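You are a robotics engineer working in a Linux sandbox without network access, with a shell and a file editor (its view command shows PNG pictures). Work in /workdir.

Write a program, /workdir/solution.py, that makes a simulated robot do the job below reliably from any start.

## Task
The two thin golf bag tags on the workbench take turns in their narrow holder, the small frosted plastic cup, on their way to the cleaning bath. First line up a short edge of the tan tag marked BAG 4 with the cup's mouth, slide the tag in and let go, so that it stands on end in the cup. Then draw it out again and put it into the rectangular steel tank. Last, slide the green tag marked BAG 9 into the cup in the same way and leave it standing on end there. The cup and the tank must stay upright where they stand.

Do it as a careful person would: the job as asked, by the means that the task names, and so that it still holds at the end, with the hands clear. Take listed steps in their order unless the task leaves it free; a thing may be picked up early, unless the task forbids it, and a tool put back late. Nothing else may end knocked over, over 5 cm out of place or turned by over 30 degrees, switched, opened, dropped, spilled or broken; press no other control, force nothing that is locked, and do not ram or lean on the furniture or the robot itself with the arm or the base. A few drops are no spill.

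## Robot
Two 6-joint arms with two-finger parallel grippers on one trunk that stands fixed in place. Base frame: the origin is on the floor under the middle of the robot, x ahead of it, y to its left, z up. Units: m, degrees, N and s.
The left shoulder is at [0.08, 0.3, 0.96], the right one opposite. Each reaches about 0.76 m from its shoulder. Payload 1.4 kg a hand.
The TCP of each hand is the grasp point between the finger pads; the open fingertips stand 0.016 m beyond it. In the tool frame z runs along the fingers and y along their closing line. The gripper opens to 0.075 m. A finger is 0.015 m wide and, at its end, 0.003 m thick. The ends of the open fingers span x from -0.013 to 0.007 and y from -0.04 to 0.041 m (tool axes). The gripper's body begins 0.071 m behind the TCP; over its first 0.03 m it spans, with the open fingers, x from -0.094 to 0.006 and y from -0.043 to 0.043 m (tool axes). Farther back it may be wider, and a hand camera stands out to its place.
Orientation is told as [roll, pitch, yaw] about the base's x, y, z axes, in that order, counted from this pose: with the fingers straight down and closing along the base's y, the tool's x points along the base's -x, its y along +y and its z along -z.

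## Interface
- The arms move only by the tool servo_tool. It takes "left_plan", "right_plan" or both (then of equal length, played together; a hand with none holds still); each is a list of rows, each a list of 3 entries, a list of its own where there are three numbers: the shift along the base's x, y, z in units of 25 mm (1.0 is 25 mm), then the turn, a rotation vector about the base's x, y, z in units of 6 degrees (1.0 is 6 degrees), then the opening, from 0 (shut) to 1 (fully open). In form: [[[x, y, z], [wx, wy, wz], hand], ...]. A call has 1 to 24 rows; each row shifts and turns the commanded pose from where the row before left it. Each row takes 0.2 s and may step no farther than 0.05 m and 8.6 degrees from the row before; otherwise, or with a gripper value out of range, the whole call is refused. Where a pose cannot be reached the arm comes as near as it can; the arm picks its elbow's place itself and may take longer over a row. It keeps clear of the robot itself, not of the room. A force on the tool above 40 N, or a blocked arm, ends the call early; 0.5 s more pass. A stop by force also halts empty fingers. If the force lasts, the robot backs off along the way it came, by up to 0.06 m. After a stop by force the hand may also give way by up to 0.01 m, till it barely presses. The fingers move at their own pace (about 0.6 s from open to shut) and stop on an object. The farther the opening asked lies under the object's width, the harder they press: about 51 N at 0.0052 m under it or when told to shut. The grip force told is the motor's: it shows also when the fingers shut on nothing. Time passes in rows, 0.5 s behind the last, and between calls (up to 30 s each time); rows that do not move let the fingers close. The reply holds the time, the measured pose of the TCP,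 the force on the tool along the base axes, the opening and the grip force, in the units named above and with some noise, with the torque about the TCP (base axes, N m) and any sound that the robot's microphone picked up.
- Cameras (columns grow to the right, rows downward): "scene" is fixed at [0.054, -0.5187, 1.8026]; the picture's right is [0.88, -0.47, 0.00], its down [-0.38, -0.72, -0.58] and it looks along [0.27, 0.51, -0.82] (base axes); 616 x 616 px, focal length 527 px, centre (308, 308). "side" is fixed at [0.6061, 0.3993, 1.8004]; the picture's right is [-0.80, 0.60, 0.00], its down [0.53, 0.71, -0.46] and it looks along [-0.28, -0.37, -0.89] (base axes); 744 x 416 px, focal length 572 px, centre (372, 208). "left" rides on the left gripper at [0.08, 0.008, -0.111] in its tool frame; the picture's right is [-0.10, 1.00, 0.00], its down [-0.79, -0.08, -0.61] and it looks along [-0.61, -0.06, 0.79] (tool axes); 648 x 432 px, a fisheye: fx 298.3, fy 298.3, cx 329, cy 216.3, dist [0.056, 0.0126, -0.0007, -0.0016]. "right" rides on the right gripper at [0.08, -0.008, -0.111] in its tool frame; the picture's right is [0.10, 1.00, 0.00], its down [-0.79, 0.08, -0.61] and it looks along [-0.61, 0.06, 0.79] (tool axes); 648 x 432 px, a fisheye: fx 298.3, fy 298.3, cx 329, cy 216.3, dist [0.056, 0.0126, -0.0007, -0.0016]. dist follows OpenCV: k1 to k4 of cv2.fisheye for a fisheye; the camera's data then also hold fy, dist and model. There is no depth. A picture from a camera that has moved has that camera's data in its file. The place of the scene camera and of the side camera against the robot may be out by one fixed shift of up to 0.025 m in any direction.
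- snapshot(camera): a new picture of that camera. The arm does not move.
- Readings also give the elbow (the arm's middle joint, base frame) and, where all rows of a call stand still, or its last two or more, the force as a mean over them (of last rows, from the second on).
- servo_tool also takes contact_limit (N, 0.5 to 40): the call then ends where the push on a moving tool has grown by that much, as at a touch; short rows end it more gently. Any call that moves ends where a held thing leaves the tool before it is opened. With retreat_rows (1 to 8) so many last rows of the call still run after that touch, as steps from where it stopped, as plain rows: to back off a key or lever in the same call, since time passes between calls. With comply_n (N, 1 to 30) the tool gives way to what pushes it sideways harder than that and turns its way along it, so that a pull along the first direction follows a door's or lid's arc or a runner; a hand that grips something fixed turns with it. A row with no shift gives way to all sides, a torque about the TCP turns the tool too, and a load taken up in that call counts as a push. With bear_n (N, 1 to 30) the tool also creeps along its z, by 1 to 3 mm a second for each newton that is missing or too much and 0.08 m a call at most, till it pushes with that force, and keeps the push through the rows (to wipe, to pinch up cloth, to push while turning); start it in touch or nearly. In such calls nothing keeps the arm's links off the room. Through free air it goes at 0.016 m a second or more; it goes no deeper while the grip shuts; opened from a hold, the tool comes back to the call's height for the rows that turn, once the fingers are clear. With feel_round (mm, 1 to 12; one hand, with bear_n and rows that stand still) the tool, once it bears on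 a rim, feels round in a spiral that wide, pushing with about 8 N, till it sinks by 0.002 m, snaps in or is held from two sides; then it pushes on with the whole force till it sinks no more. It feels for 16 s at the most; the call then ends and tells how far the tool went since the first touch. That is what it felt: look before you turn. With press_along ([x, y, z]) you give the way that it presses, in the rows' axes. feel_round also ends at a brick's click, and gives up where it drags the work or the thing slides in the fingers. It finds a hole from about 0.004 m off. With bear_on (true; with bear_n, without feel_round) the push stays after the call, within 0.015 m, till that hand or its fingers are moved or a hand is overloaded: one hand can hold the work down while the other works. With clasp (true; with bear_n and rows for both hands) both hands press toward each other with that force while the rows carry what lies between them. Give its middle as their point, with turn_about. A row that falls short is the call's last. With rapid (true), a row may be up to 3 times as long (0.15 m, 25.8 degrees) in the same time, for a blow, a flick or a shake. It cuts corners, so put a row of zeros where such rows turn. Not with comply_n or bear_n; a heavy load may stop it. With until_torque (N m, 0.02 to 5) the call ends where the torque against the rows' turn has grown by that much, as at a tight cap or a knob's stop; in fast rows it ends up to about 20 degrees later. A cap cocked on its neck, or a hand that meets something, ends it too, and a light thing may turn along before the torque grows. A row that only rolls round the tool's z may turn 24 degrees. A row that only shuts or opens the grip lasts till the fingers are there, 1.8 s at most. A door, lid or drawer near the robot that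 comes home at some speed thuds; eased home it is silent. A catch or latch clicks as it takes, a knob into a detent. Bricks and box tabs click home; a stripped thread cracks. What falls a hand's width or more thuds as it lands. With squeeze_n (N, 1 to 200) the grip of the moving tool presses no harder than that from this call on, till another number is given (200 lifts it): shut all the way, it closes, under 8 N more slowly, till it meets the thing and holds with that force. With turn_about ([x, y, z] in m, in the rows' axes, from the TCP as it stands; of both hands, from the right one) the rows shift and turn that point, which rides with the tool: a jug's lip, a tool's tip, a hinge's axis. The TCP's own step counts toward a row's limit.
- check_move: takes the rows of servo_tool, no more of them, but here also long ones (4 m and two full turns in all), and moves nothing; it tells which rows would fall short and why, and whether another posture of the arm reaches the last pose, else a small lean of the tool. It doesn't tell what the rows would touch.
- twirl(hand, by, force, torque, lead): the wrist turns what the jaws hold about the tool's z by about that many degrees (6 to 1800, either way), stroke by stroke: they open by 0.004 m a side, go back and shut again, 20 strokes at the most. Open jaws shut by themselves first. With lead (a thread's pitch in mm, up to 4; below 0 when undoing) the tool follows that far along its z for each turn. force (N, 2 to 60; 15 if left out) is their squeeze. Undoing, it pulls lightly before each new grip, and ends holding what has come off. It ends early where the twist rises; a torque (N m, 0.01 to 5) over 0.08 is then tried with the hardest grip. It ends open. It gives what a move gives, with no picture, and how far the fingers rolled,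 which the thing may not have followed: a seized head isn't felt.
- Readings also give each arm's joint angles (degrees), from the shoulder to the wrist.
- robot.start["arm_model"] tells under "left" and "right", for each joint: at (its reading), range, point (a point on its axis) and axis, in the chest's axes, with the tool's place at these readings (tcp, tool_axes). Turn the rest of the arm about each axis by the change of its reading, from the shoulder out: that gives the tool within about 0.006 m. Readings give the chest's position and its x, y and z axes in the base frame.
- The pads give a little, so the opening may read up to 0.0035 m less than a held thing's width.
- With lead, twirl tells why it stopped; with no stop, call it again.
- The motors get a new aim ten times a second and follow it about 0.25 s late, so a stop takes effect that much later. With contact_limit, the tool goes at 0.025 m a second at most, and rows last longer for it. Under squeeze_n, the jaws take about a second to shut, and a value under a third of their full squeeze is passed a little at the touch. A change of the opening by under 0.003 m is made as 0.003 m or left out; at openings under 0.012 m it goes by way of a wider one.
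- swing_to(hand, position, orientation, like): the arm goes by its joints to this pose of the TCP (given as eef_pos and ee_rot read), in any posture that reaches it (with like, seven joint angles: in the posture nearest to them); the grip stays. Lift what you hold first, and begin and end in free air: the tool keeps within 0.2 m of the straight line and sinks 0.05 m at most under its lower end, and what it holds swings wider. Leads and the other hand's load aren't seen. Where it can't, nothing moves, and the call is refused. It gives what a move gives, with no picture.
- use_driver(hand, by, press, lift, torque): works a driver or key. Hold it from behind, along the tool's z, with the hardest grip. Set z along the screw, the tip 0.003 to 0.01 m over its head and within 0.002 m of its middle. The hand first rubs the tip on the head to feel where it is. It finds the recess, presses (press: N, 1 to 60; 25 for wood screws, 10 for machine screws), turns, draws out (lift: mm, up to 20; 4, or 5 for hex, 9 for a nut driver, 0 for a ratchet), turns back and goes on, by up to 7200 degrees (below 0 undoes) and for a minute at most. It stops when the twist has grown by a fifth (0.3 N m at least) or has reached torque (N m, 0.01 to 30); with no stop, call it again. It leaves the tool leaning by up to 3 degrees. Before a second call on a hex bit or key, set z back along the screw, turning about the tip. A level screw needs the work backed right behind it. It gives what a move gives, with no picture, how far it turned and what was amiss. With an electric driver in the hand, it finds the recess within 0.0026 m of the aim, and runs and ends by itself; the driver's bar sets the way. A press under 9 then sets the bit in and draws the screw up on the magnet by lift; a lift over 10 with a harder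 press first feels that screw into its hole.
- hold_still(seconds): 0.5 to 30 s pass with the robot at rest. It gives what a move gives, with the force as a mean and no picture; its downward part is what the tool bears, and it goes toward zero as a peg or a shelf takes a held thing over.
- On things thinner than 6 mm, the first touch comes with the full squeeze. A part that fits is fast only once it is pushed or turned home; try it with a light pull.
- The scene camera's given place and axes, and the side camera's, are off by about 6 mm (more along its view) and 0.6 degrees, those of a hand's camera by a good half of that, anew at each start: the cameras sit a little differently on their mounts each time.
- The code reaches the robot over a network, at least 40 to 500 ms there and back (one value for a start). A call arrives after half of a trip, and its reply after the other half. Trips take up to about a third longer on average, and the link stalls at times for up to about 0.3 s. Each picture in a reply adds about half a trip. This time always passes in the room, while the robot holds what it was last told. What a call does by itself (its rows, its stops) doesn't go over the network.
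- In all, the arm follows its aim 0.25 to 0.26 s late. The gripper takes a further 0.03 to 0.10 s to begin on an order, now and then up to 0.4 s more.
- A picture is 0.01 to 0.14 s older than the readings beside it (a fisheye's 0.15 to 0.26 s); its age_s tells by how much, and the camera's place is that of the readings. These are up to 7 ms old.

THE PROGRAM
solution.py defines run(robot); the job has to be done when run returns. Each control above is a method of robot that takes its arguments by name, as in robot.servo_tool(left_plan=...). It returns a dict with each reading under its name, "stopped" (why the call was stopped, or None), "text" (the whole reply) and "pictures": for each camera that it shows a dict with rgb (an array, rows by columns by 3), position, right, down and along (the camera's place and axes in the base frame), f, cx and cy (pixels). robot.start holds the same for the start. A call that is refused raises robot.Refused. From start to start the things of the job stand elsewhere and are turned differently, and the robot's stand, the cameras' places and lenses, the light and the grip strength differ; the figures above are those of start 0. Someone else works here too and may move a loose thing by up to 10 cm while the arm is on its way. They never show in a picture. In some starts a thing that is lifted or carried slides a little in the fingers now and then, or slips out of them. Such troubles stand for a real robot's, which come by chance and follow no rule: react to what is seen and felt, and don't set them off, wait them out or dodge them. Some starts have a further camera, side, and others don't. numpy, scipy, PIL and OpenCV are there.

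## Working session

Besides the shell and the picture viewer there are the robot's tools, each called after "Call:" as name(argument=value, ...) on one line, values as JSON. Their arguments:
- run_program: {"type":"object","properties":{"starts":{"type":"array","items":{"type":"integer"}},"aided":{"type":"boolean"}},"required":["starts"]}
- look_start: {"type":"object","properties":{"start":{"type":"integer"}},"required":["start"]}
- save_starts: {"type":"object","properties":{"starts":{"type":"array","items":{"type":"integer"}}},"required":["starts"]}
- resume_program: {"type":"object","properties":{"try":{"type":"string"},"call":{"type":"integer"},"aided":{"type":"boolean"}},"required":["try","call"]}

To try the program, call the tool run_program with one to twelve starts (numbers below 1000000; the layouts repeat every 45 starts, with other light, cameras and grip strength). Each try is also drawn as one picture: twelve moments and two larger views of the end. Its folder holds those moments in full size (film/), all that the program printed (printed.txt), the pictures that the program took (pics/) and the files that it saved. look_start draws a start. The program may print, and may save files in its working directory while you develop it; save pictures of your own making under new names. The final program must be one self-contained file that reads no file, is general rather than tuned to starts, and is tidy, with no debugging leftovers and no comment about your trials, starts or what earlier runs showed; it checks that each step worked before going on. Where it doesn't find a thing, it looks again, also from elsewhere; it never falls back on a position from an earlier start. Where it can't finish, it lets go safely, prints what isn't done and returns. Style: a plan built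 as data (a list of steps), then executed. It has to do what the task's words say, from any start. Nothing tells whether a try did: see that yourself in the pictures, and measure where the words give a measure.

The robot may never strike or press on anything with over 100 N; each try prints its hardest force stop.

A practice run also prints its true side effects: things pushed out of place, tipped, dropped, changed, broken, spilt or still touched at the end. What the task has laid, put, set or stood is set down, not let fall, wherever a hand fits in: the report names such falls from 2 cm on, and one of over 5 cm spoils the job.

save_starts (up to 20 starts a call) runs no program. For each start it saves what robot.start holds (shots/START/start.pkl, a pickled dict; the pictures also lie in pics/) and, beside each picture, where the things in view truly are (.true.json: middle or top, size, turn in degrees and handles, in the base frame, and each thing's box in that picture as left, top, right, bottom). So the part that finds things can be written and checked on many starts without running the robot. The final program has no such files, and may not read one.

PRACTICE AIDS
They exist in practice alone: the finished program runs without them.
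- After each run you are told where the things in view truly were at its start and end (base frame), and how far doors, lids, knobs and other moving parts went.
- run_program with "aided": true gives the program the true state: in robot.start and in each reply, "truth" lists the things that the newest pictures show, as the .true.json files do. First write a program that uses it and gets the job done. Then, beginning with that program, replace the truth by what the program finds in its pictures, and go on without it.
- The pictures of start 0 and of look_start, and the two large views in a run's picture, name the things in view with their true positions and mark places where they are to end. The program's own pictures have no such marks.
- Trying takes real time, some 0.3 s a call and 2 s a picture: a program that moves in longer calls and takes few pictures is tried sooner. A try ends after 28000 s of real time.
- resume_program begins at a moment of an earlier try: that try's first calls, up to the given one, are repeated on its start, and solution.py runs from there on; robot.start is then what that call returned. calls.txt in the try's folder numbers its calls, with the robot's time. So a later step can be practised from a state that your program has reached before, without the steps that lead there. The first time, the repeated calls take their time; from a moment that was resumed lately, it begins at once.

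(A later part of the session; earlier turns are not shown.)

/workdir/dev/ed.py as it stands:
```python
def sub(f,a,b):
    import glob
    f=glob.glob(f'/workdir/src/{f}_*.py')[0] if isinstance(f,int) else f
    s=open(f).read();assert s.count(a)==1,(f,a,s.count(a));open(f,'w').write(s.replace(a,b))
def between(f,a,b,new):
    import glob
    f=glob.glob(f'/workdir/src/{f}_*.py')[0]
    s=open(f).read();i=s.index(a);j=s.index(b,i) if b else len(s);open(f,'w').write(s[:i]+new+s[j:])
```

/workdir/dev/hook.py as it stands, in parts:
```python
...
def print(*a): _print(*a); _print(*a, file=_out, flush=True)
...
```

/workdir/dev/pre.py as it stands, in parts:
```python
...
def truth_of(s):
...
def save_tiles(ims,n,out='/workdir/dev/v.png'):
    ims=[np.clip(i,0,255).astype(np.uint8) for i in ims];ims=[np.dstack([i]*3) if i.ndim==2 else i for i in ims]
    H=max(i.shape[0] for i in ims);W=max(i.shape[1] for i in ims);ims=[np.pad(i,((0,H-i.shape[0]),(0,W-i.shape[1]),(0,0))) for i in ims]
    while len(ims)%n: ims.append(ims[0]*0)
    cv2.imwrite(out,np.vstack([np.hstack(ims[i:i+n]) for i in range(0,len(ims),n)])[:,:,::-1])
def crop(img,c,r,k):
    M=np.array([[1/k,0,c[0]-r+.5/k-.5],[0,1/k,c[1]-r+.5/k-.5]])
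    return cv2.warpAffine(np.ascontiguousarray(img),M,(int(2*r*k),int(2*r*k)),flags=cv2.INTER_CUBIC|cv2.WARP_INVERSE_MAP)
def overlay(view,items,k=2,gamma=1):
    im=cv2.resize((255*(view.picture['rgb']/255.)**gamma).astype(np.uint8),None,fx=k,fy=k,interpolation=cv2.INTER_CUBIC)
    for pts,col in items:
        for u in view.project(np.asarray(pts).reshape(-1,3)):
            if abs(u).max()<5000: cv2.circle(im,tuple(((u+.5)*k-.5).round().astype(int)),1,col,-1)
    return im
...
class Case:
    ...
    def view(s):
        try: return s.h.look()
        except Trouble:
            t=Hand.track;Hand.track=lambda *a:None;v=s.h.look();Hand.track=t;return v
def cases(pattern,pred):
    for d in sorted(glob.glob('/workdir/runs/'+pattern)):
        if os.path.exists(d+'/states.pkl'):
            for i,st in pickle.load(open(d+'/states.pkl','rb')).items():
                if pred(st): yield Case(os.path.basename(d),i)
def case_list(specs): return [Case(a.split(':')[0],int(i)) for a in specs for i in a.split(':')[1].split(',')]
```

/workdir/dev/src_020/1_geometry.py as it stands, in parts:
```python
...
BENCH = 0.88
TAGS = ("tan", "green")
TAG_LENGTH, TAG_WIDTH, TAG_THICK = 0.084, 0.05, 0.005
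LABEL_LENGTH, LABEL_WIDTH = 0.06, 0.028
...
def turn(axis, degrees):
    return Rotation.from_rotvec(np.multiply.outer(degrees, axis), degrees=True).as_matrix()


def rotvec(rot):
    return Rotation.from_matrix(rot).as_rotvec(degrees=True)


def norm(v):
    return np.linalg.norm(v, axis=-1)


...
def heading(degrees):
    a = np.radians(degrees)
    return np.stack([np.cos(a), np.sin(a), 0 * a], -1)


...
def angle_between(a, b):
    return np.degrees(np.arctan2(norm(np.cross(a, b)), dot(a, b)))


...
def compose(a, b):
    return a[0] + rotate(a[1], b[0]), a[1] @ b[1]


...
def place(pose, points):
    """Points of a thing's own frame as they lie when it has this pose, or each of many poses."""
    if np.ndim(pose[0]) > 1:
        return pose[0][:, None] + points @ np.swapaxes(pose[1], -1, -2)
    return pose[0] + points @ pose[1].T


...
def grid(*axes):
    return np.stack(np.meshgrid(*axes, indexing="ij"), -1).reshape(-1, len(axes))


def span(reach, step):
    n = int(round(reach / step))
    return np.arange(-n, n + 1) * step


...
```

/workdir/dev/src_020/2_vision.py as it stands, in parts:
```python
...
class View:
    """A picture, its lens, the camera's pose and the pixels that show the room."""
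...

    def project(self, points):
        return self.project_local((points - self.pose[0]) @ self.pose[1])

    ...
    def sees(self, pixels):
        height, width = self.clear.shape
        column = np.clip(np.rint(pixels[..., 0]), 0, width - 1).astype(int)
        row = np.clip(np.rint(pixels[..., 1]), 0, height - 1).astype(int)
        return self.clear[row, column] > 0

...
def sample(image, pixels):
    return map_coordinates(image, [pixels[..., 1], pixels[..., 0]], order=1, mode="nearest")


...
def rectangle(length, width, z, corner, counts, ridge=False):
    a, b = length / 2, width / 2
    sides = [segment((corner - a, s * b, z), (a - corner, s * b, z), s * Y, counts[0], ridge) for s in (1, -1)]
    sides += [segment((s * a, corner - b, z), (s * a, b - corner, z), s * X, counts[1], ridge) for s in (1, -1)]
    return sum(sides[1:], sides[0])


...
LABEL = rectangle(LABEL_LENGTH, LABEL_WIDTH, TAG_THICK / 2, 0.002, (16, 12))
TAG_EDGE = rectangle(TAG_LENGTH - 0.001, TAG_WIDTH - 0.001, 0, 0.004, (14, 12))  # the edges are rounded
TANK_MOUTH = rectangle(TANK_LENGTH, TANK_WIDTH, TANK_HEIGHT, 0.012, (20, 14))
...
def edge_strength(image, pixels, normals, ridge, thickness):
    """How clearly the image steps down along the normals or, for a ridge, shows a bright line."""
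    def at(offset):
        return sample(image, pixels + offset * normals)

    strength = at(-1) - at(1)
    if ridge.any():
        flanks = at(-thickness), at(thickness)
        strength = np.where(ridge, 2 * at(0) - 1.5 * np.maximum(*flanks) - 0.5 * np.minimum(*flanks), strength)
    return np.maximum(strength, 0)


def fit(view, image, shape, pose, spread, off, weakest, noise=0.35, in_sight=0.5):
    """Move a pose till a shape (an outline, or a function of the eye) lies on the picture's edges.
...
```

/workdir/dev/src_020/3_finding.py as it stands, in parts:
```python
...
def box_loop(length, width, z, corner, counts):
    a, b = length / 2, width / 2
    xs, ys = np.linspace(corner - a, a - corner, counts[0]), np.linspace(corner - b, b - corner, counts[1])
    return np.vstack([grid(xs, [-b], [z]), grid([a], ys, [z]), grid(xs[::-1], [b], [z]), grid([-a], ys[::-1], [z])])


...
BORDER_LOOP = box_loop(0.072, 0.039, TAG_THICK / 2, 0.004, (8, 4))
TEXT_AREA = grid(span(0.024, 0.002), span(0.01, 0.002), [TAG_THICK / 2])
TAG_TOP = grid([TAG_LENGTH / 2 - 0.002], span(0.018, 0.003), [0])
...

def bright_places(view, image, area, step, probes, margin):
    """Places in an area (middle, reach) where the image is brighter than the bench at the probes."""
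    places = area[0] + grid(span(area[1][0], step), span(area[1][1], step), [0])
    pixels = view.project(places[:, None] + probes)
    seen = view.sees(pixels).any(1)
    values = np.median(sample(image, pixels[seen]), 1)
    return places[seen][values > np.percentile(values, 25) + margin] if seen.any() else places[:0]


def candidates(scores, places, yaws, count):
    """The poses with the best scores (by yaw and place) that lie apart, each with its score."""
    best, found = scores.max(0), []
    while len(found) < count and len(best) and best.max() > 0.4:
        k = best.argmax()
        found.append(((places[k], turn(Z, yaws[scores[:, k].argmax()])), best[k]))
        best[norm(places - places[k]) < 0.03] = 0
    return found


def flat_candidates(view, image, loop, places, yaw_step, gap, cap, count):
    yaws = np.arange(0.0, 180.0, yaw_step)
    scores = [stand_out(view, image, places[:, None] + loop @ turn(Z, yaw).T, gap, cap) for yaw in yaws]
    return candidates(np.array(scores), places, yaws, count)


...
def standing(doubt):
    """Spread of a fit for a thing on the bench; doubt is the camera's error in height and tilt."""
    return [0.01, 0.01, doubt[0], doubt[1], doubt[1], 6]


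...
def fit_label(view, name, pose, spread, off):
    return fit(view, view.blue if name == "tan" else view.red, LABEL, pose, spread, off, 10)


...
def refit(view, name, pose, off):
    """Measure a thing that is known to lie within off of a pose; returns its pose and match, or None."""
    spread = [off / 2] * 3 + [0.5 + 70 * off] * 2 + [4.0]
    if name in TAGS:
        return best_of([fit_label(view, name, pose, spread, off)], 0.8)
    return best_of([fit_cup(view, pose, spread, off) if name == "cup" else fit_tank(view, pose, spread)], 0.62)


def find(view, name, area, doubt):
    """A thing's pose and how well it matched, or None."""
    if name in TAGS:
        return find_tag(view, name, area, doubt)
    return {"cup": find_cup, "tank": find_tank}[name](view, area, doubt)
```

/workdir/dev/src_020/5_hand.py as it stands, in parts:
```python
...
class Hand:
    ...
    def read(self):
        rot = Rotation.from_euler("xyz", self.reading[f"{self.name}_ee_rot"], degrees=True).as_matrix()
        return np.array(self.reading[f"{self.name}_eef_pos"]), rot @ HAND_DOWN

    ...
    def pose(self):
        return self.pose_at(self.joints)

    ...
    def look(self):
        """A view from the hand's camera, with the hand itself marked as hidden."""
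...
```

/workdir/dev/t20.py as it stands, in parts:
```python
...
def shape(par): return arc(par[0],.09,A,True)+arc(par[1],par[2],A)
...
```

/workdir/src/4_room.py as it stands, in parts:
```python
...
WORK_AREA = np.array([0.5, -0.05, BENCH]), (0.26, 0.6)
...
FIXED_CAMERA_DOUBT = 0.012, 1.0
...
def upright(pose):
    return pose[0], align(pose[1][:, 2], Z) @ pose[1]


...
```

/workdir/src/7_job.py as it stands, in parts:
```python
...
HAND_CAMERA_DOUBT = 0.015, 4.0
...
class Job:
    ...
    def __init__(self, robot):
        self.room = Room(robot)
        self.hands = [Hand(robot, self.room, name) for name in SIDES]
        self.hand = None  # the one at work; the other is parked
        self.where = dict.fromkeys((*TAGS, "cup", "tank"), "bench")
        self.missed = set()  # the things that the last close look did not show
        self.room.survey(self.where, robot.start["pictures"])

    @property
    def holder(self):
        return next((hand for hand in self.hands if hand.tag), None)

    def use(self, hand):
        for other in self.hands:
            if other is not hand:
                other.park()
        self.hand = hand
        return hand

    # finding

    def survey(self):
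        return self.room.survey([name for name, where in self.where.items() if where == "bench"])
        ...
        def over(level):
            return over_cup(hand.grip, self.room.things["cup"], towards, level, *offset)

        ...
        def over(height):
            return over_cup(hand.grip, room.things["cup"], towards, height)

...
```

View /workdir/dev/v.png

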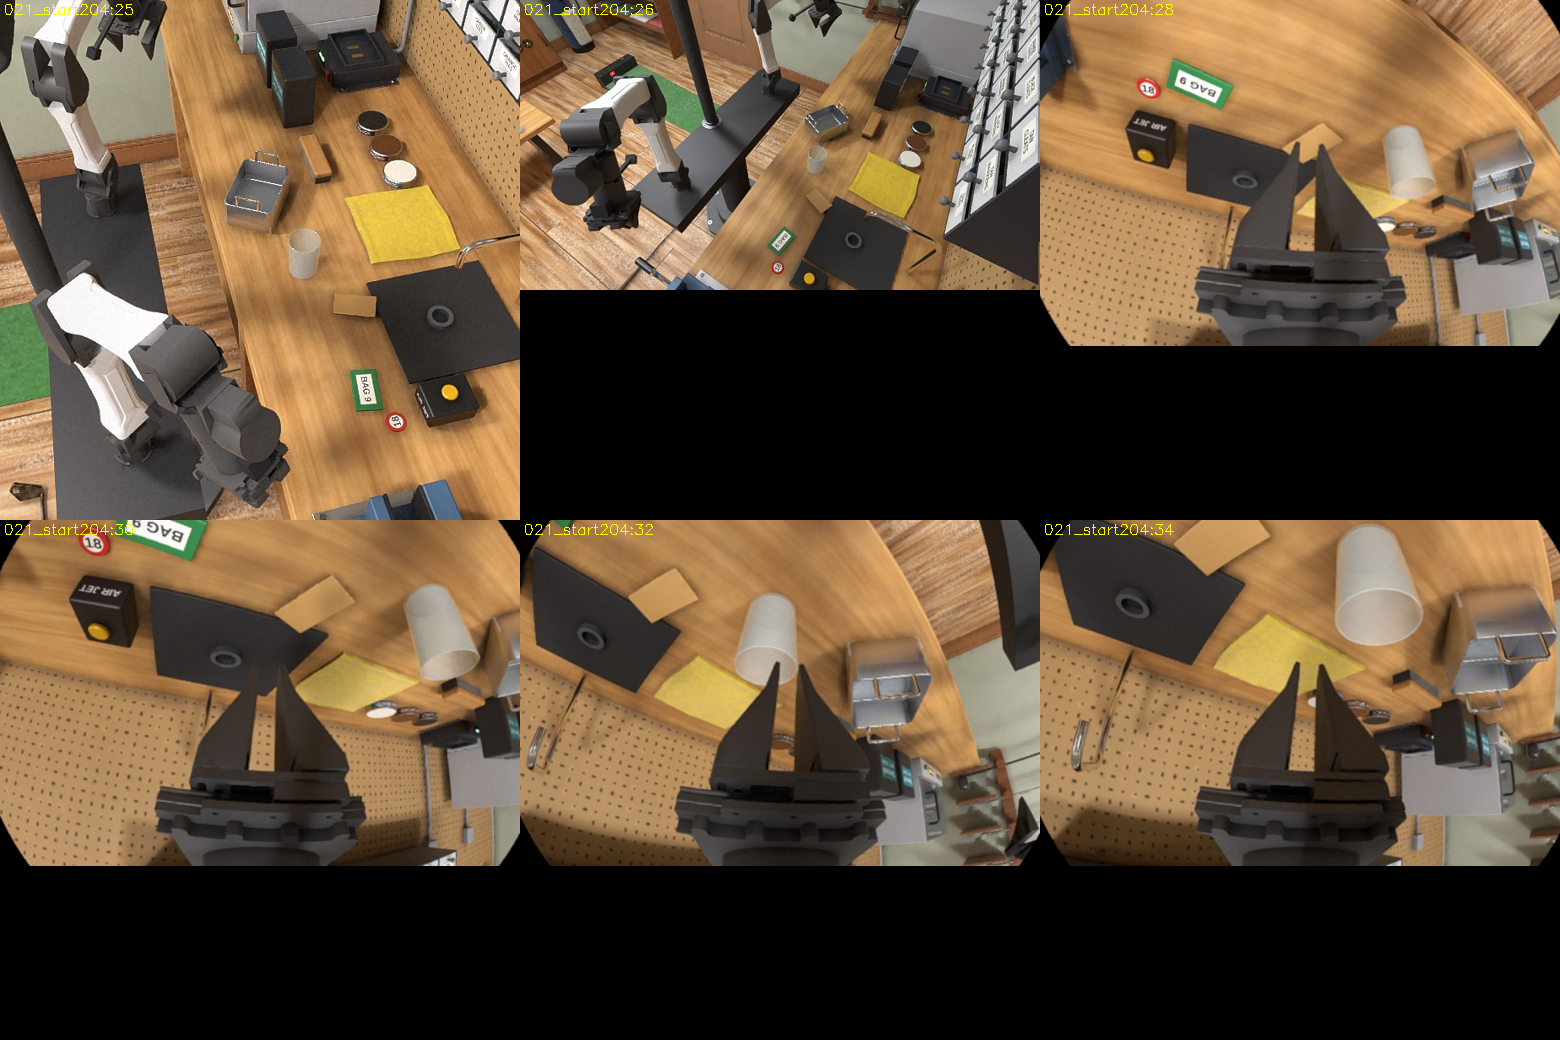

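```bash
cd /workdir && cat > dev/blank.py <<'E'
"""Collect looks at tags (lying or held) with the label fit as the truth and the label painted over."""
exec(open('/workdir/dev/pre.py').read())
def paint(view,pose):
    rgb=np.ascontiguousarray(view.picture['rgb']).copy()
    loop=box_loop(LABEL_LENGTH+.004,LABEL_WIDTH+.004,TAG_THICK/2,0,(12,8))
    m=np.zeros(rgb.shape[:2],np.uint8);cv2.fillPoly(m,[np.rint(view.project(place(pose,loop))).astype(np.int32)],1)
    m=cv2.dilate(m,np.ones((3,3),np.uint8))
    ring=np.zeros_like(m);cv2.fillPoly(ring,[np.rint(view.project(place(pose,box_loop(.078,.044,TAG_THICK/2,0,(12,8))))).astype(np.int32)],1)
    ring=(ring>0)&(cv2.dilate(m,np.ones((3,3),np.uint8))==0)&(view.clear>0)
    if ring.sum()<10: return None
    ys,xs=np.nonzero(ring);A=lambda x,y:np.c_[np.ones(len(x)),x-xs.mean(),y-ys.mean()]
    w=np.ones(len(xs))
    for _ in range(4):
        co=np.linalg.lstsq(A(xs,ys)*w[:,None],rgb[ys,xs].astype(float)*w[:,None],rcond=None)[0]
        res=rgb[ys,xs]-A(xs,ys)@co;w=1/(1+(norm(res)/8)**2)
    sd=np.median(abs(res),0)*1.4
    ys2,xs2=np.nonzero((m>0)&((view.clear>0)|(rgb.sum(-1)>450)))
    rgb[ys2,xs2]=np.clip(A(xs2,ys2)@co+np.random.default_rng(0).normal(size=(len(xs2),3))*np.minimum(sd,3),0,255)
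    return rgb
if __name__=='__main__':
    out=[]
    for pat in('016_*','020_*','021_*'):
      for c in cases(pat,lambda st:True):
        by=[b[0] for b in c.by]
        if c.tag and c.h.width>.03: kind,name='held',c.tag
        elif not c.tag and c.by[0][1] in TAGS and by[0] in('glimpse','locate'): kind,name=by[0],c.by[0][1]
        else: continue
        if kind=='held' and c.i%3: continue
        prior=compose(c.h.pose,c.grip) if kind=='held' else c.things.get(name)
        tag,c.h.tag=c.h.tag,None;v=c.h.look();c.h.tag=tag
        f=fit_label(v,name,prior,[.008]*3+[8]*3,.016) if kind=='held' else refit(v,name,prior,.025) if kind=='glimpse' else find(v,name,(np.append(prior[0][:2],BENCH),(.14,.14)),HAND_CAMERA_DOUBT)
        if not f or f[1]<.9: continue
        rgb=paint(v,f[0])
        if rgb is None: continue
        out.append(dict(id=c.name,kind=kind,name=name,prior=prior,truth=f[0],picture={**{k:x for k,x in v.picture.items()},'rgb':rgb},pose=v.pose,clear=np.packbits(v.clear),hand=c.h.pose,grip=c.grip))
    pickle.dump(out,open('/workdir/dev/blank.pkl','wb'));print(len(out),{k:sum(o['kind']==k for o in out) for k in('held','glimpse','locate')})
E
time python dev/blank.py && cat > dev/t50.py <<'E'
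exec(open('/workdir/dev/pre.py').read())
D=pickle.load(open('/workdir/dev/blank.pkl','rb'))
def view_of(d):
    v=View(d['picture'],d['pose']);v.clear=np.unpackbits(d['clear']).reshape(v.red.shape);return v
if __name__=='__main__':
    rng=np.random.default_rng(1);ims=[]
    for kind,n in(('locate',4),('glimpse',8),('held',8)):
        L=[d for d in D if d['kind']==kind and d['name']=='tan']
        for k in rng.choice(len(L),n,replace=False):
            d=L[k];v=view_of(d);c=v.project(d['truth'][0]);ims.append(crop(d['picture']['rgb'],c,125,1.5))
    save_tiles(ims,4)
E
python dev/t50.py
```

```text
565 {'held': 147, 'glimpse': 307, 'locate': 111}
real	6m16.840s
user	5m32.251s
sys	0m46.541s
```

View /workdir/dev/v.png

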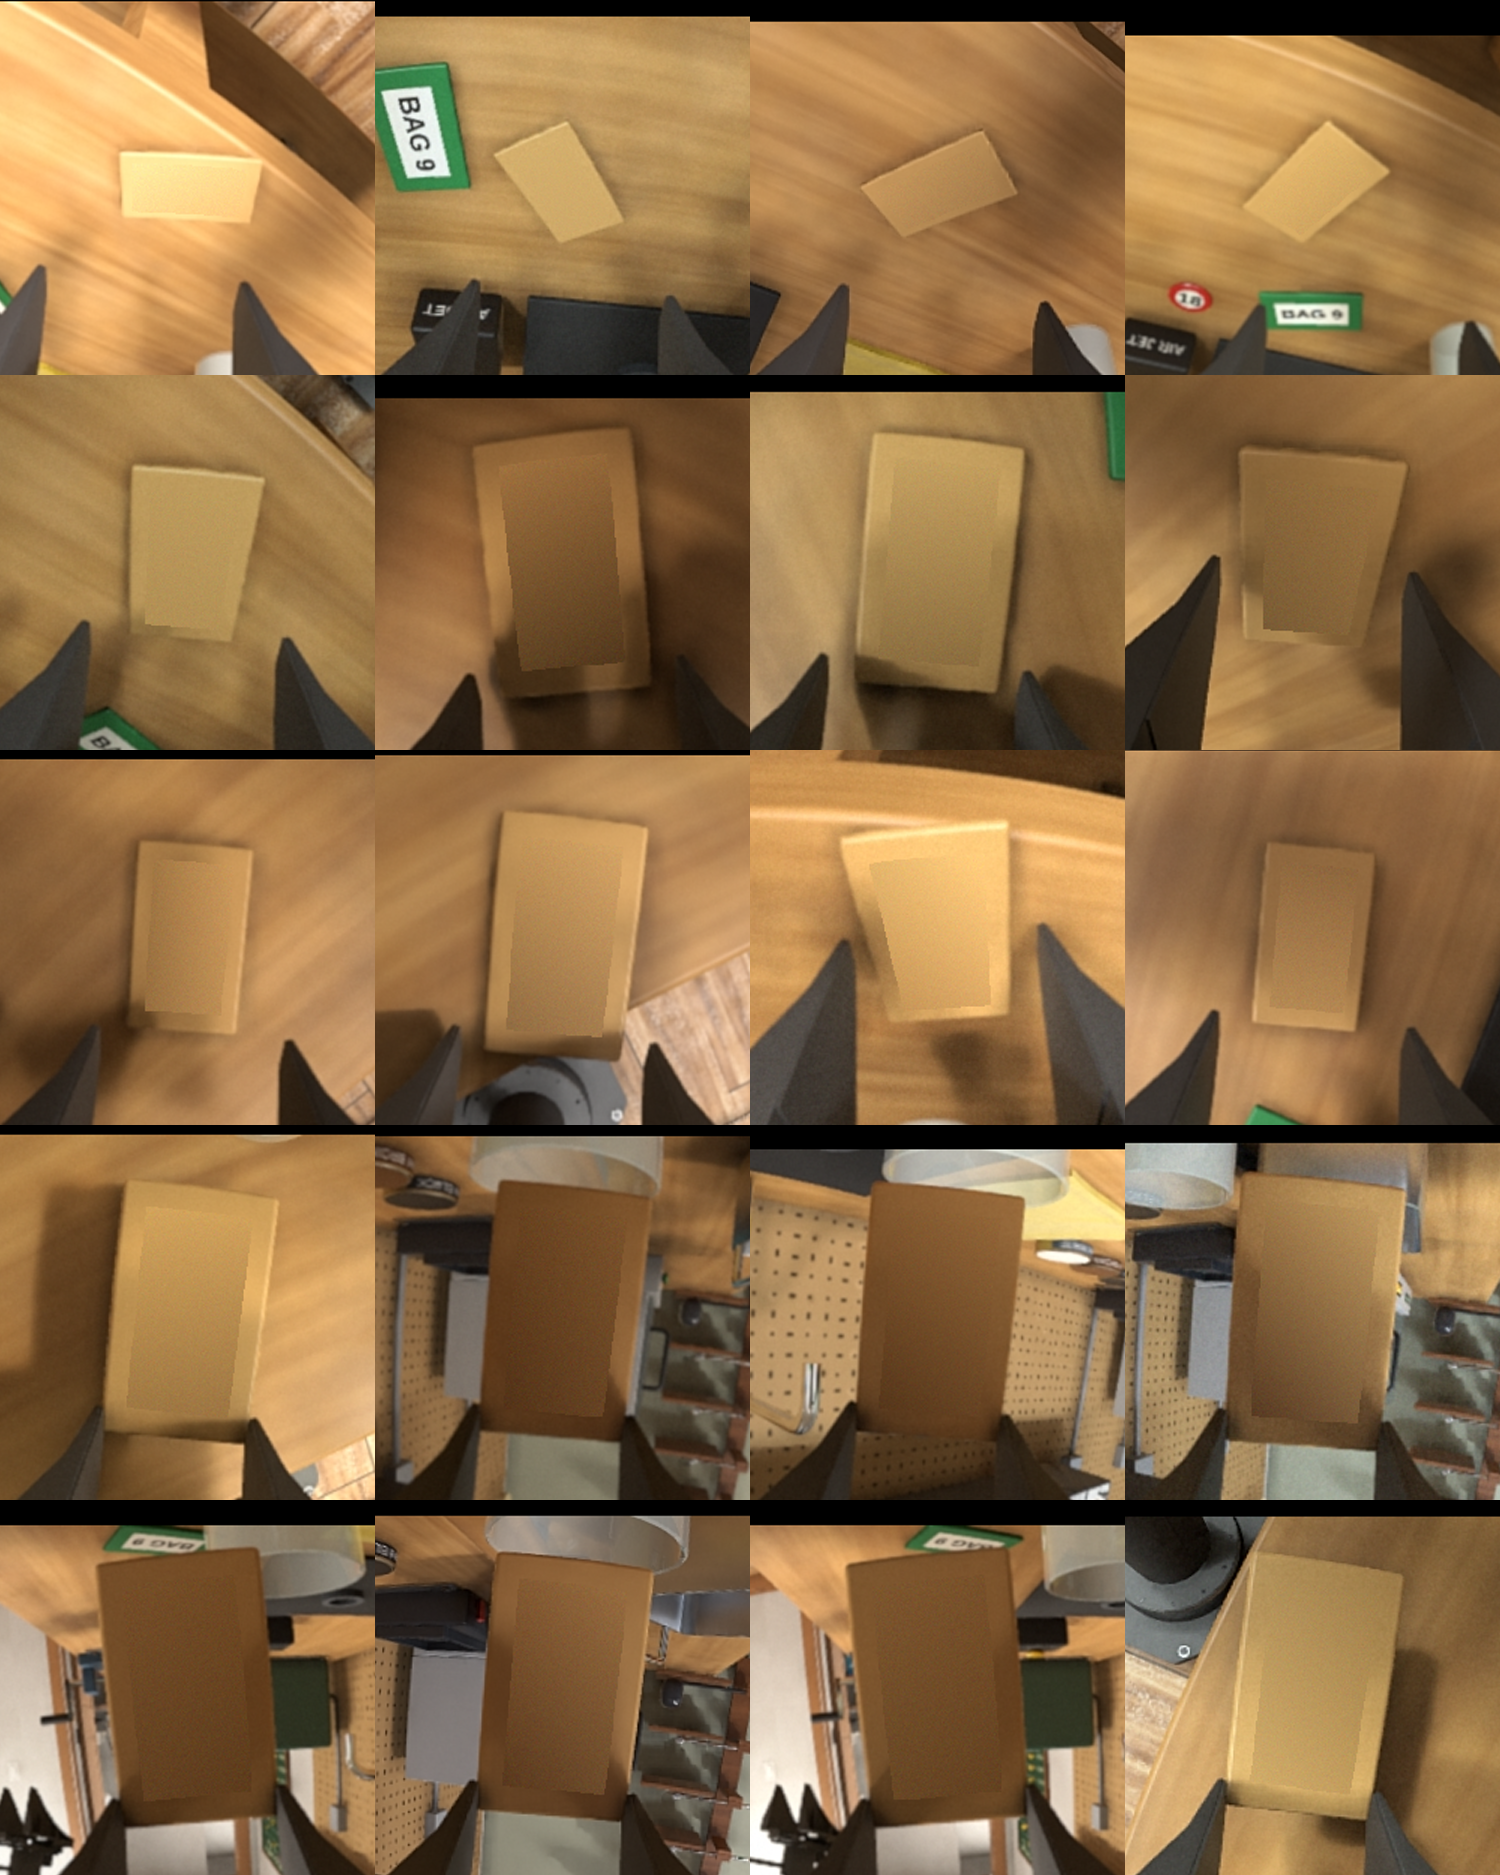

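```bash
cd /workdir && cat > dev/t51.py <<'E'
exec(open('/workdir/dev/t50.py').read().split("if __name__")[0])
_es=edge_strength
MODE=[0]
def edge_strength(image,pixels,normals,ridge,thickness):
    if isinstance(image,list):
        d=np.array([sample(i,pixels-normals)-sample(i,pixels+normals) for i in image])
        return np.linalg.norm(d,axis=0)/len(image)**.5
    return _es(image,pixels,normals,ridge,thickness)
def L(x): return 100*np.log(x+20)
def back(inset,z=TAG_THICK/2): return rectangle(TAG_LENGTH-2*inset,TAG_WIDTH-2*inset,z,.004,(16,12))
V={
 'sign':lambda v,n:(L(v.red) if n=='tan' else L(v.green)-L(v.red),back(.0003,.002)),
 'abs red':lambda v,n:([L(v.red)],back(.0003,.002)),
 'abs rgb':lambda v,n:([L(v.red),L(v.green),L(v.blue)],back(.0003,.002)),
}
rng=np.random.default_rng(0);R={}
for d in D[::2]:
    v=view_of(d)
    for k,f in V.items():
        if k=='sign' and d['kind']=='held': continue
        im,shape=f(v,d['name'])
        if d['kind']=='held': p,s=fit(v,im,shape,d['prior'],[.008]*3+[8]*3,.016,3,noise=.5)
        else:
            off=.025 if d['kind']=='glimpse' else .003
            prior=d['prior'] if d['kind']=='glimpse' else (d['truth'][0]+rng.normal(size=3)*.002,turn(Z,rng.normal()*3)@upright(d['truth'])[1])
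            p,s=fit(v,im,shape,prior,[off/2]*3+[.5+70*off]*2+[4] if off>.01 else standing(HAND_CAMERA_DOUBT),off,3,noise=.5)
        t=d['truth'];e=(p[0]-t[0])@t[1]*1000;r=rotvec(t[1].T@p[1])
        R.setdefault((d['kind'],d['name'],k),[]).append([*e,*r,s])
np.set_printoptions(precision=2)
for k,a in sorted(R.items()):
    a=np.array(a);print(k,len(a),'med',np.median(a,0),'p95',np.percentile(abs(a[:,:6]),95,0),'share p5 %.2f'%np.percentile(a[:,6],5),'bad',int((norm(a[:,:3])>4).sum()))
E
time python dev/t51.py
```

```text
Still running in the background as job /tmp/bash_jobs.1000/2a3003152dbc (pid 7407).
```

```bash
cat /tmp/bash_jobs.1000/2a3003152dbc/stdout /tmp/bash_jobs.1000/2a3003152dbc/stderr
```

```text
('glimpse', 'green', 'abs red') 77 med [ 0.12 -0.02 -2.34 -0.06 -0.21  0.07  1.  ] p95 [3.34 0.91 5.   2.71 3.93 0.87] share p5 0.98 bad 15
('glimpse', 'green', 'abs rgb') 77 med [ 0.11  0.03 -2.68 -0.18 -0.23 -0.02  1.  ] p95 [3.05 1.45 5.33 3.84 4.25 0.68] share p5 1.00 bad 18
('glimpse', 'green', 'sign') 77 med [ 0.21  0.06 -2.84 -0.13  0.58  0.02  1.  ] p95 [4.04 0.18 5.37 1.81 2.11 0.24] share p5 1.00 bad 24
('glimpse', 'tan', 'abs red') 77 med [ 0.28  0.06 -2.39 -0.47 -0.29  0.03  1.  ] p95 [1.66 0.44 3.65 1.86 1.97 0.44] share p5 0.93 bad 2
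('glimpse', 'tan', 'abs rgb') 77 med [ 0.33  0.06 -2.45 -0.47 -0.38  0.01  1.  ] p95 [1.66 0.46 3.62 1.95 2.08 0.45] share p5 0.96 bad 2
('glimpse', 'tan', 'sign') 77 med [ 0.34  0.06 -2.35 -0.51 -0.37  0.02  0.98] p95 [1.65 0.45 3.65 1.82 1.99 0.41] share p5 0.82 bad 2
('held', 'green', 'abs red') 29 med [-0.03 -0.02 -2.07 -0.69  0.23  0.06  1.  ] p95 [3.31 0.28 3.51 2.29 1.77 0.5 ] share p5 1.00 bad 3
('held', 'green', 'abs rgb') 29 med [-0.02 -0.02 -2.24 -0.7   0.3   0.07  1.  ] p95 [1.9  0.24 3.62 2.13 2.67 0.61] share p5 1.00 bad 2
('held', 'tan', 'abs red') 45 med [-0.07  0.02 -1.07 -0.51 -0.48 -0.1   1.  ] p95 [3.25 0.65 2.46 3.1  7.33 1.2 ] share p5 0.83 bad 2
('held', 'tan', 'abs rgb') 45 med [ 0.18 -0.03 -1.5  -0.68  1.33  0.    1.  ] p95 [1.26 0.5  2.45 3.41 5.98 0.77] share p5 0.95 bad 0
('locate', 'green', 'abs red') 28 med [-0.41 -0.49 -3.56 -0.64 -0.2   0.05  1.  ] p95 [2.62 1.9  6.41 1.56 1.88 0.64] share p5 1.00 bad 11
('locate', 'green', 'abs rgb') 28 med [-0.48 -0.82 -3.97 -0.24  0.01 -0.06  1.  ] p95 [3.49 2.11 6.72 1.   1.26 0.54] share p5 1.00 bad 16
('locate', 'green', 'sign') 28 med [-0.74 -1.83 -5.26  0.1   0.01 -0.09  1.  ] p95 [4.42 3.02 8.68 0.85 1.78 0.62] share p5 1.00 bad 23
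('locate', 'tan', 'abs red') 27 med [ 0.47 -1.93 -4.42  0.3  -0.39  0.04  1.  ] p95 [4.49 2.95 8.04 1.35 1.84 0.9 ] share p5 0.95 bad 21
('locate', 'tan', 'abs rgb') 27 med [ 0.47 -1.75 -4.17  0.23 -0.42  0.    1.  ] p95 [4.63 2.91 8.23 1.27 1.94 0.87] share p5 1.00 bad 20
('locate', 'tan', 'sign') 27 med [ 0.47 -2.01 -4.54  0.29 -0.4   0.04  1.  ] p95 [4.49 2.96 8.03 1.37 1.83 0.88] share p5 0.95 bad 21

real	9m54.723s
user	8m55.421s
sys	1m4.676s
```

```bash
cd /workdir && grep -n "find tan [01]" -A1 runs/021_start204/trace.txt | cut -c1-150 | tail -12; cat > dev/t52.py <<'E'
exec(open('/workdir/dev/pre.py').read())
ims=[]
for c in case_list(['021_start204:148,160']):
    v=c.view();f=find(v,'tan',(np.array([.65,.2,BENCH]),(.16,.2)),HAND_CAMERA_DOUBT);print(f)
    ims.append(overlay(v,[(place(f[0],LABEL.points),(255,0,0))] if f else [],k=1.2))
save_tiles(ims,2)
E
python dev/t52.py
```

```text
10:[5]   find tan 1.0
11-[5]   learn tan [ 468.1 -165.   882.3] yaw 100 lean [ 1. -5.] off [-0.   0.7  0.8  1.4  0.2 -0.4]
--
264:[148]   find tan 0.97
265-[148]   learn tan [705.  241.9 882.5] yaw 71 lean [ 8.  12.6] off [ 0.   0.2  1.1  1.7  1.2 -2.8]
--
286:[160]   find tan 1.0
287-[160]   learn tan [704.  243.8 882.9] yaw 73 lean [ 6.9 12.7] off [ 0.1  0.2  1.1  1.7  1.2 -2.6]
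((array([0.704, 0.241, 0.882]), array([[ 0.327, -0.92 ,  0.217],
       [ 0.943,  0.304, -0.133],
       [ 0.057,  0.248,  0.967]])), np.float64(1.0))
None
```

View /workdir/dev/v.png

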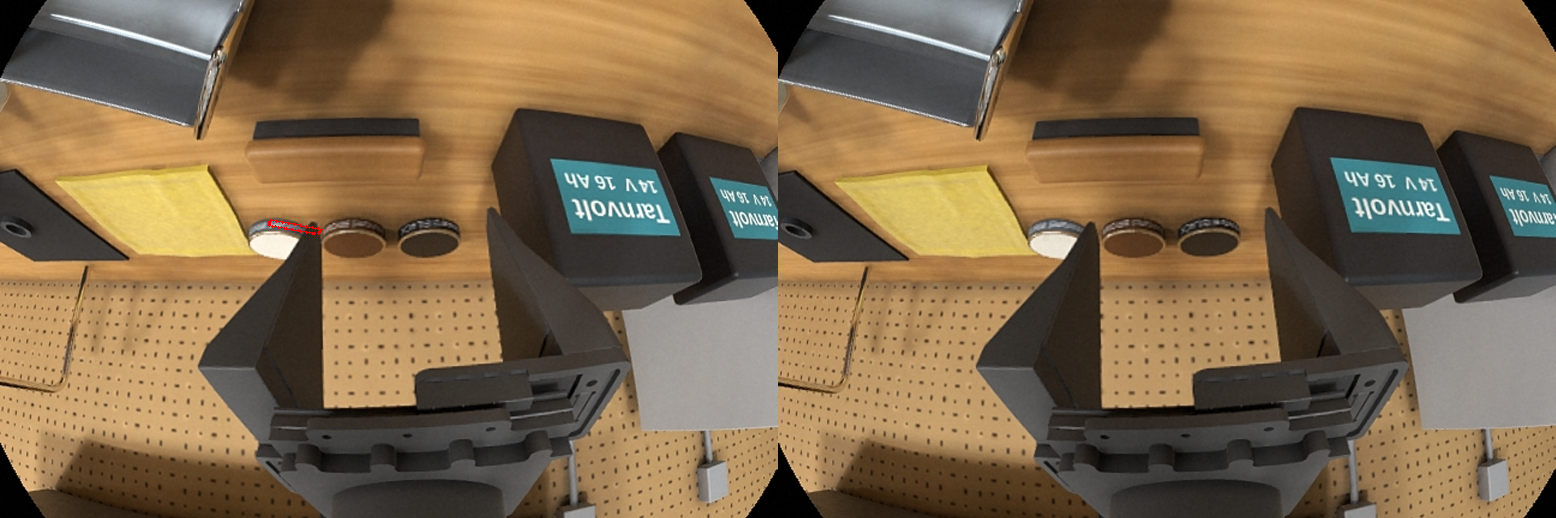

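```bash
cd /workdir && cp -r src dev/src_021 && cat dev/ed.py && sed -n 60,125p src/1_geometry.py && cat > dev/t53.py <<'E'
exec(open('/workdir/dev/t50.py').read().split("if __name__")[0])
for kind in('locate','glimpse'):
    a=[angle_between(d['pose'][0]-d['truth'][0],d['truth'][1][:,2]) for d in D if d['kind']==kind];print(kind,np.percentile(a,[0,50,95,100]))
c=case_list(['021_start204:148'])[0];v=c.view();f=find(v,'tan',(np.array([.65,.2,BENCH]),(.16,.2)),HAND_CAMERA_DOUBT)
print(angle_between(v.pose[0]-f[0][0],f[0][1][:,2]))
E
python dev/t53.py
```

```text
def sub(f,a,b):
    import glob
    f=glob.glob(f'/workdir/src/{f}_*.py')[0] if isinstance(f,int) else f
    s=open(f).read();assert s.count(a)==1,(f,a,s.count(a));open(f,'w').write(s.replace(a,b))
def between(f,a,b,new):
    import glob
    f=glob.glob(f'/workdir/src/{f}_*.py')[0]
    s=open(f).read();i=s.index(a);j=s.index(b,i) if b else len(s);open(f,'w').write(s[:i]+new+s[j:])


def sweep(start, end):
    """Azimuths that lead from one to another in steps of up to 10 degrees."""
    way = (end - start + 180) % 360 - 180
    return start + np.linspace(0, way, int(np.ceil(abs(way) / 10)) + 1)[1:]


def dot(a, b):
    return np.sum(a * b, -1)


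def angle_between(a, b):
    return np.degrees(np.arctan2(norm(np.cross(a, b)), dot(a, b)))


def align(a, b):
    """The smallest rotation that takes direction a to direction b."""
    return turn(unit(np.cross(a, b)), angle_between(a, b))


def orthonormal(matrix):
    u, _, vt = np.linalg.svd(np.asarray(matrix, float))
    return u @ vt


def hand_rotation(towards, tilt):
    """Fingers tilted from straight down towards an azimuth, the camera behind them."""
    return turn(Z, towards) @ turn(Y, -tilt) @ HAND_DOWN


def rotate(rot, v):
    return np.einsum("...ij,...j->...i", rot, v)


def compose(a, b):
    return a[0] + rotate(a[1], b[0]), a[1] @ b[1]


def invert(pose):
    back = np.swapaxes(pose[1], -1, -2)
    return -rotate(back, pose[0]), back


def place(pose, points):
    """Points of a thing's own frame as they lie when it has this pose, or each of many poses."""
    if np.ndim(pose[0]) > 1:
        return pose[0][:, None] + points @ np.swapaxes(pose[1], -1, -2)
    return pose[0] + points @ pose[1].T


def shifted(pose, by):
    return pose[0] + by, pose[1]


def pick(poses, index):
    return poses[0][index], poses[1][index]


def grid(*axes):
    return np.stack(np.meshgrid(*axes, indexing="ij"), -1).reshape(-1, len(axes))


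def span(reach, step):
    n = int(round(reach / step))
    return np.arange(-n, n + 1) * step
locate [32.308 36.717 47.158 49.987]
glimpse [ 0.476  3.766 59.602 69.792]
75.74039863365262
```

```bash
cd /workdir && cat > dev/e30.py <<'E'
exec(open('dev/ed.py').read())
sub(2,'''    def project(self, points):
''','''    @property
    def tones(self):
        """The three colours, on a scale that makes an edge as clear in the shade as in the light."""
        return 60 * np.log(np.array([self.red, self.green, self.blue]) + 20)

    def project(self, points):
''')
sub(2,'''TAG_EDGE = rect''','''TAG_BACK = rectangle(TAG_LENGTH - 0.0014, TAG_WIDTH - 0.0014, 0.002, 0.004, (16, 12))
TAG_EDGE = rect''')
sub(2,'''    """How clearly the image steps down along the normals or, for a ridge, shows a bright line."""
    def at(offset):
        return sample(image, pixels + offset * normals)

''','''    """How clearly the image steps down along the normals or, for a ridge, shows a bright line.

    In a stack of images, a step of any kind counts.
    """
    def at(offset, layer=image):
        return sample(layer, pixels + offset * normals)

    if image.ndim == 3:
        return np.linalg.norm([at(-1, layer) - at(1, layer) for layer in image], axis=0)
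''')
sub(3,'''TEXT_AREA = ''','''BACK_LOOP = box_loop(TAG_LENGTH - 0.012, TAG_WIDTH - 0.012, TAG_THICK / 2, 0.004, (6, 4))
TEXT_AREA = ''')
between(3,'def bright_places','def candidates','''def probed(view, area, step, probes):
    """The places of an area (middle, reach) that are in sight, and the pixels of some probes round each."""
    places = area[0] + grid(span(area[1][0], step), span(area[1][1], step), [0])
    pixels = view.project(places[:, None] + probes)
    seen = view.sees(pixels).any(1)
    return places[seen], pixels[seen]


def bright_places(view, image, area, step, probes, margin):
    """Places in an area where the image is brighter than the bench at the probes."""
    places, pixels = probed(view, area, step, probes)
    values = np.median(sample(image, pixels), 1)
    return places[values > np.percentile(values, 25) + margin] if len(places) else places


''')
E
python dev/e30.py && cat > dev/t54.py <<'E'
exec(open('/workdir/dev/blank.py').read().split("if __name__")[0])
out=[]
for s in range(0,60,2):
    st,T=truth_of(s)
    for cam in('scene','side'):
        if cam not in st['pictures']: continue
        P=dict(st['pictures'][cam]);tr={}
        for n in TAGS:
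            if n not in T: continue
            v=View(P);f=find(v,n,(np.append(T[n][0][:2],BENCH),(.07,.07)),FIXED_CAMERA_DOUBT)
            if f:
                rgb=paint(v,f[0])
                if rgb is not None: P['rgb']=rgb;tr[n]=f[0]
        out.append(dict(id=f'{s}{cam}',picture=P,truth=tr))
pickle.dump(out,open('/workdir/dev/blank_fixed.pkl','wb'));print(len(out),sum(len(o['truth']) for o in out))
ims=[]
for o in out:
    if 'tan' in o['truth'] and len(ims)<24:
        v=View(o['picture']);c=v.project(o['truth']['tan'][0]);ims+=[crop(o['picture']['rgb'],c,45,2),crop(v.contrast*25,c,45,2)]
save_tiles(ims,8)
E
python dev/t54.py
```

```text
60 105
```

View /workdir/dev/v.png

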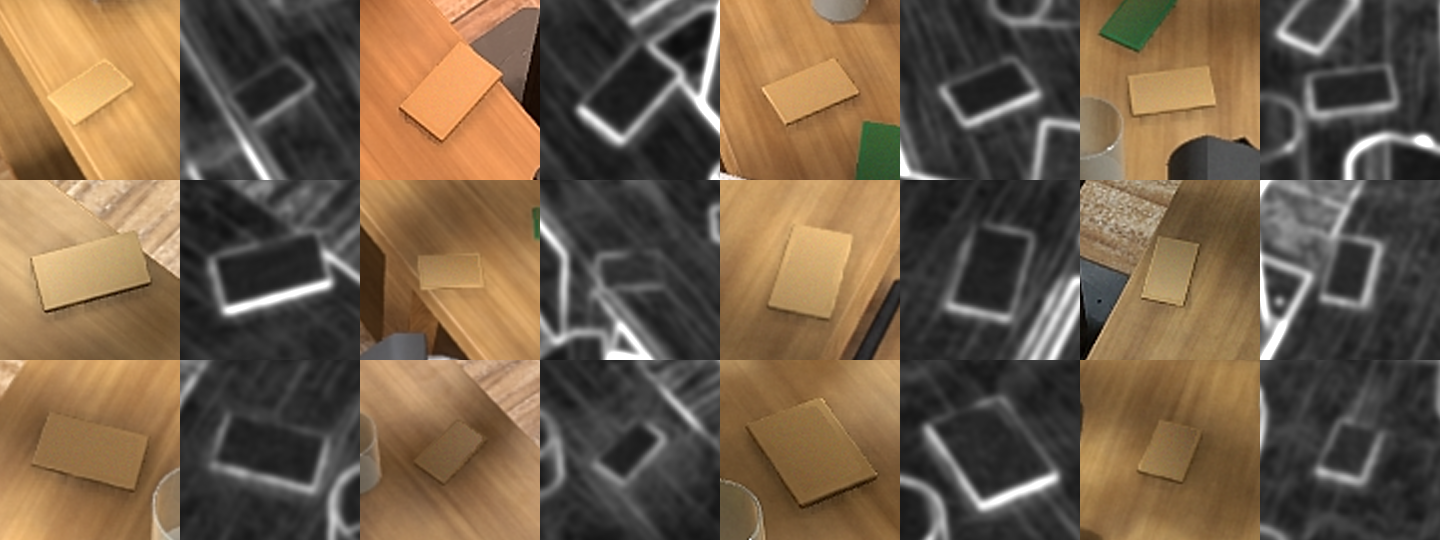

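```bash
cd /workdir && cat > dev/t55.py <<'E'
exec(open('/workdir/dev/t50.py').read().split("if __name__")[0])
F=pickle.load(open('/workdir/dev/blank_fixed.pkl','rb'))
def fit_back(view,pose,spread,off): return fit(view,view.tones,TAG_BACK,pose,spread,off,WEAK,noise=0.5)
WEAK=4
def cands(view,name,area,doubt):
    edges=view.contrast
    places,pixels=probed(view,(area[0]+TAG_THICK/2*Z,area[1]),0.004,0.014*heading(np.arange(0,360,45)))
    red,green,blue,rough=(np.median(sample(image,pixels),1) for image in(view.red,view.green,view.blue,edges))
    coloured=(red>1.05*green)&(green>1.15*blue) if name=='tan' else (green>1.3*red)&(green>1.1*blue)
    places=places[coloured&(rough<2.5)]
    out=[]
    for pose,score in flat_candidates(view,-edges,BACK_LOOP,places,10,0.006,1.0,6):
        p,s=fit_back(view,pose,standing(doubt),0.004)
        px=view.project(place(p,TEXT_AREA));ok=view.sees(px)
        out.append((p,score,s,np.percentile(sample(edges,px[ok]),90) if ok.any() else 9,np.degrees(np.arccos(p[1][2,2])),angle_between(view.pose[0]-p[0],p[1][:,2]),1000*(p[0][2]-BENCH)))
    return out
if __name__=='__main__':
  rows=[];t=time.time();part=int(sys.argv[1])
  for o in F[part::4]:
    v=View(o['picture'])
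    for n in TAGS:
        hit=False
        for p,*f in cands(v,n,WORK_AREA,FIXED_CAMERA_DOUBT):
            good=n in o['truth'] and norm(v.project(p[0])-v.project(o['truth'][n][0]))<3
            hit|=good;rows.append((o['id'],n,good,p[0],*f))
        if not hit and n in o['truth']: print('no candidate',o['id'],n)
  print(time.time()-t);pickle.dump(rows,open(f'/workdir/dev/r55_{part}.pkl','wb'))
  for good in(True,False):
    for n in TAGS:
        a=np.array([r[4:] for r in rows if r[2]==good and r[1]==n])
        if len(a): print(good,n,len(a));print(np.percentile(a,[0,10,50,90,100],0))
E
export OMP_NUM_THREADS=1; (python dev/t55.py 0 > dev/o0.txt & python dev/t55.py 1 > dev/o1.txt; wait); cat dev/o0.txt dev/o1.txt
```

```text
no candidate 36scene green
53.37930917739868
True tan 15
[[ 0.9    0.911  1.076  0.169 21.019 -6.287]
 [ 0.95   0.982  1.219  0.211 28.197 -4.288]
 [ 1.     1.     1.486  0.611 34.185  3.753]
 [ 1.     1.     1.95   0.924 50.198 14.511]
 [ 1.     1.     2.357  1.537 54.141 15.12 ]]
True green 13
[[ 1.     1.     1.347  0.345 18.619  6.533]
 [ 1.     1.     1.55   0.583 21.554  8.804]
 [ 1.     1.     1.993  1.727 31.017 18.127]
 [ 1.     1.     2.36   2.39  48.309 21.843]
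 [ 1.     1.     2.446  2.664 49.217 24.838]]
False tan 75
[[  0.766   0.411   1.247   0.225   8.086 -48.138]
 [  0.8     0.704   1.806   0.487  24.038 -21.467]
 [  0.866   0.805   2.305   1.301  40.81   10.393]
 [  0.947   0.911   3.256   3.291  50.568  33.805]
 [  1.      1.      6.997   6.016  61.129  54.173]]
False green 22
[[  0.422   0.375   2.646   0.067  19.082 -10.078]
 [  0.447   0.412   3.026   0.18   22.004  -5.624]
 [  0.565   0.536   5.247   0.794  34.128   7.818]
 [  0.743   0.904   7.38    2.088  49.414  17.84 ]
 [  0.842   0.938   8.761   2.49   52.131  25.012]]
no candidate 4side green
no candidate 8side green
no candidate 20side green
no candidate 32side tan
40.72063493728638
True tan 13
[[  0.849   0.964   1.246   0.188  19.368 -12.718]
 [  0.931   0.986   1.281   0.259  22.224 -10.339]
 [  1.      1.      1.764   0.655  27.71   -0.176]
 [  1.      1.      2.164   1.153  34.356   6.048]
 [  1.      1.      2.446   1.406  38.059   8.32 ]]
True green 10
[[ 1.     1.     1.675  0.122 15.252  8.613]
 [ 1.     1.     1.93   0.247 20.632  9.189]
 [ 1.     1.     2.056  0.575 24.844 14.728]
 [ 1.     1.     2.33   1.676 31.091 20.586]
 [ 1.     1.     2.35   1.945 40.014 24.395]]
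False tan 77
[[  0.783   0.643   1.477   0.054  11.414 -46.481]
 [  0.813   0.714   1.907   0.502  24.013 -11.36 ]
 [  0.871   0.857   2.786   1.337  43.256  11.264]
 [  0.948   0.95    4.018   2.859  50.692  33.6  ]
 [  1.      1.      7.926   4.835  60.556  66.502]]
False green 11
[[ 0.405  0.429  2.918  0.193 15.501  4.997]
 [ 0.429  0.5    3.418  0.248 15.773  6.193]
 [ 0.481  0.554  5.786  0.412 23.687  9.351]
 [ 0.609  0.875  8.688  1.208 37.519 23.679]
 [ 0.61   0.893  9.365  4.325 43.273 53.784]]
```

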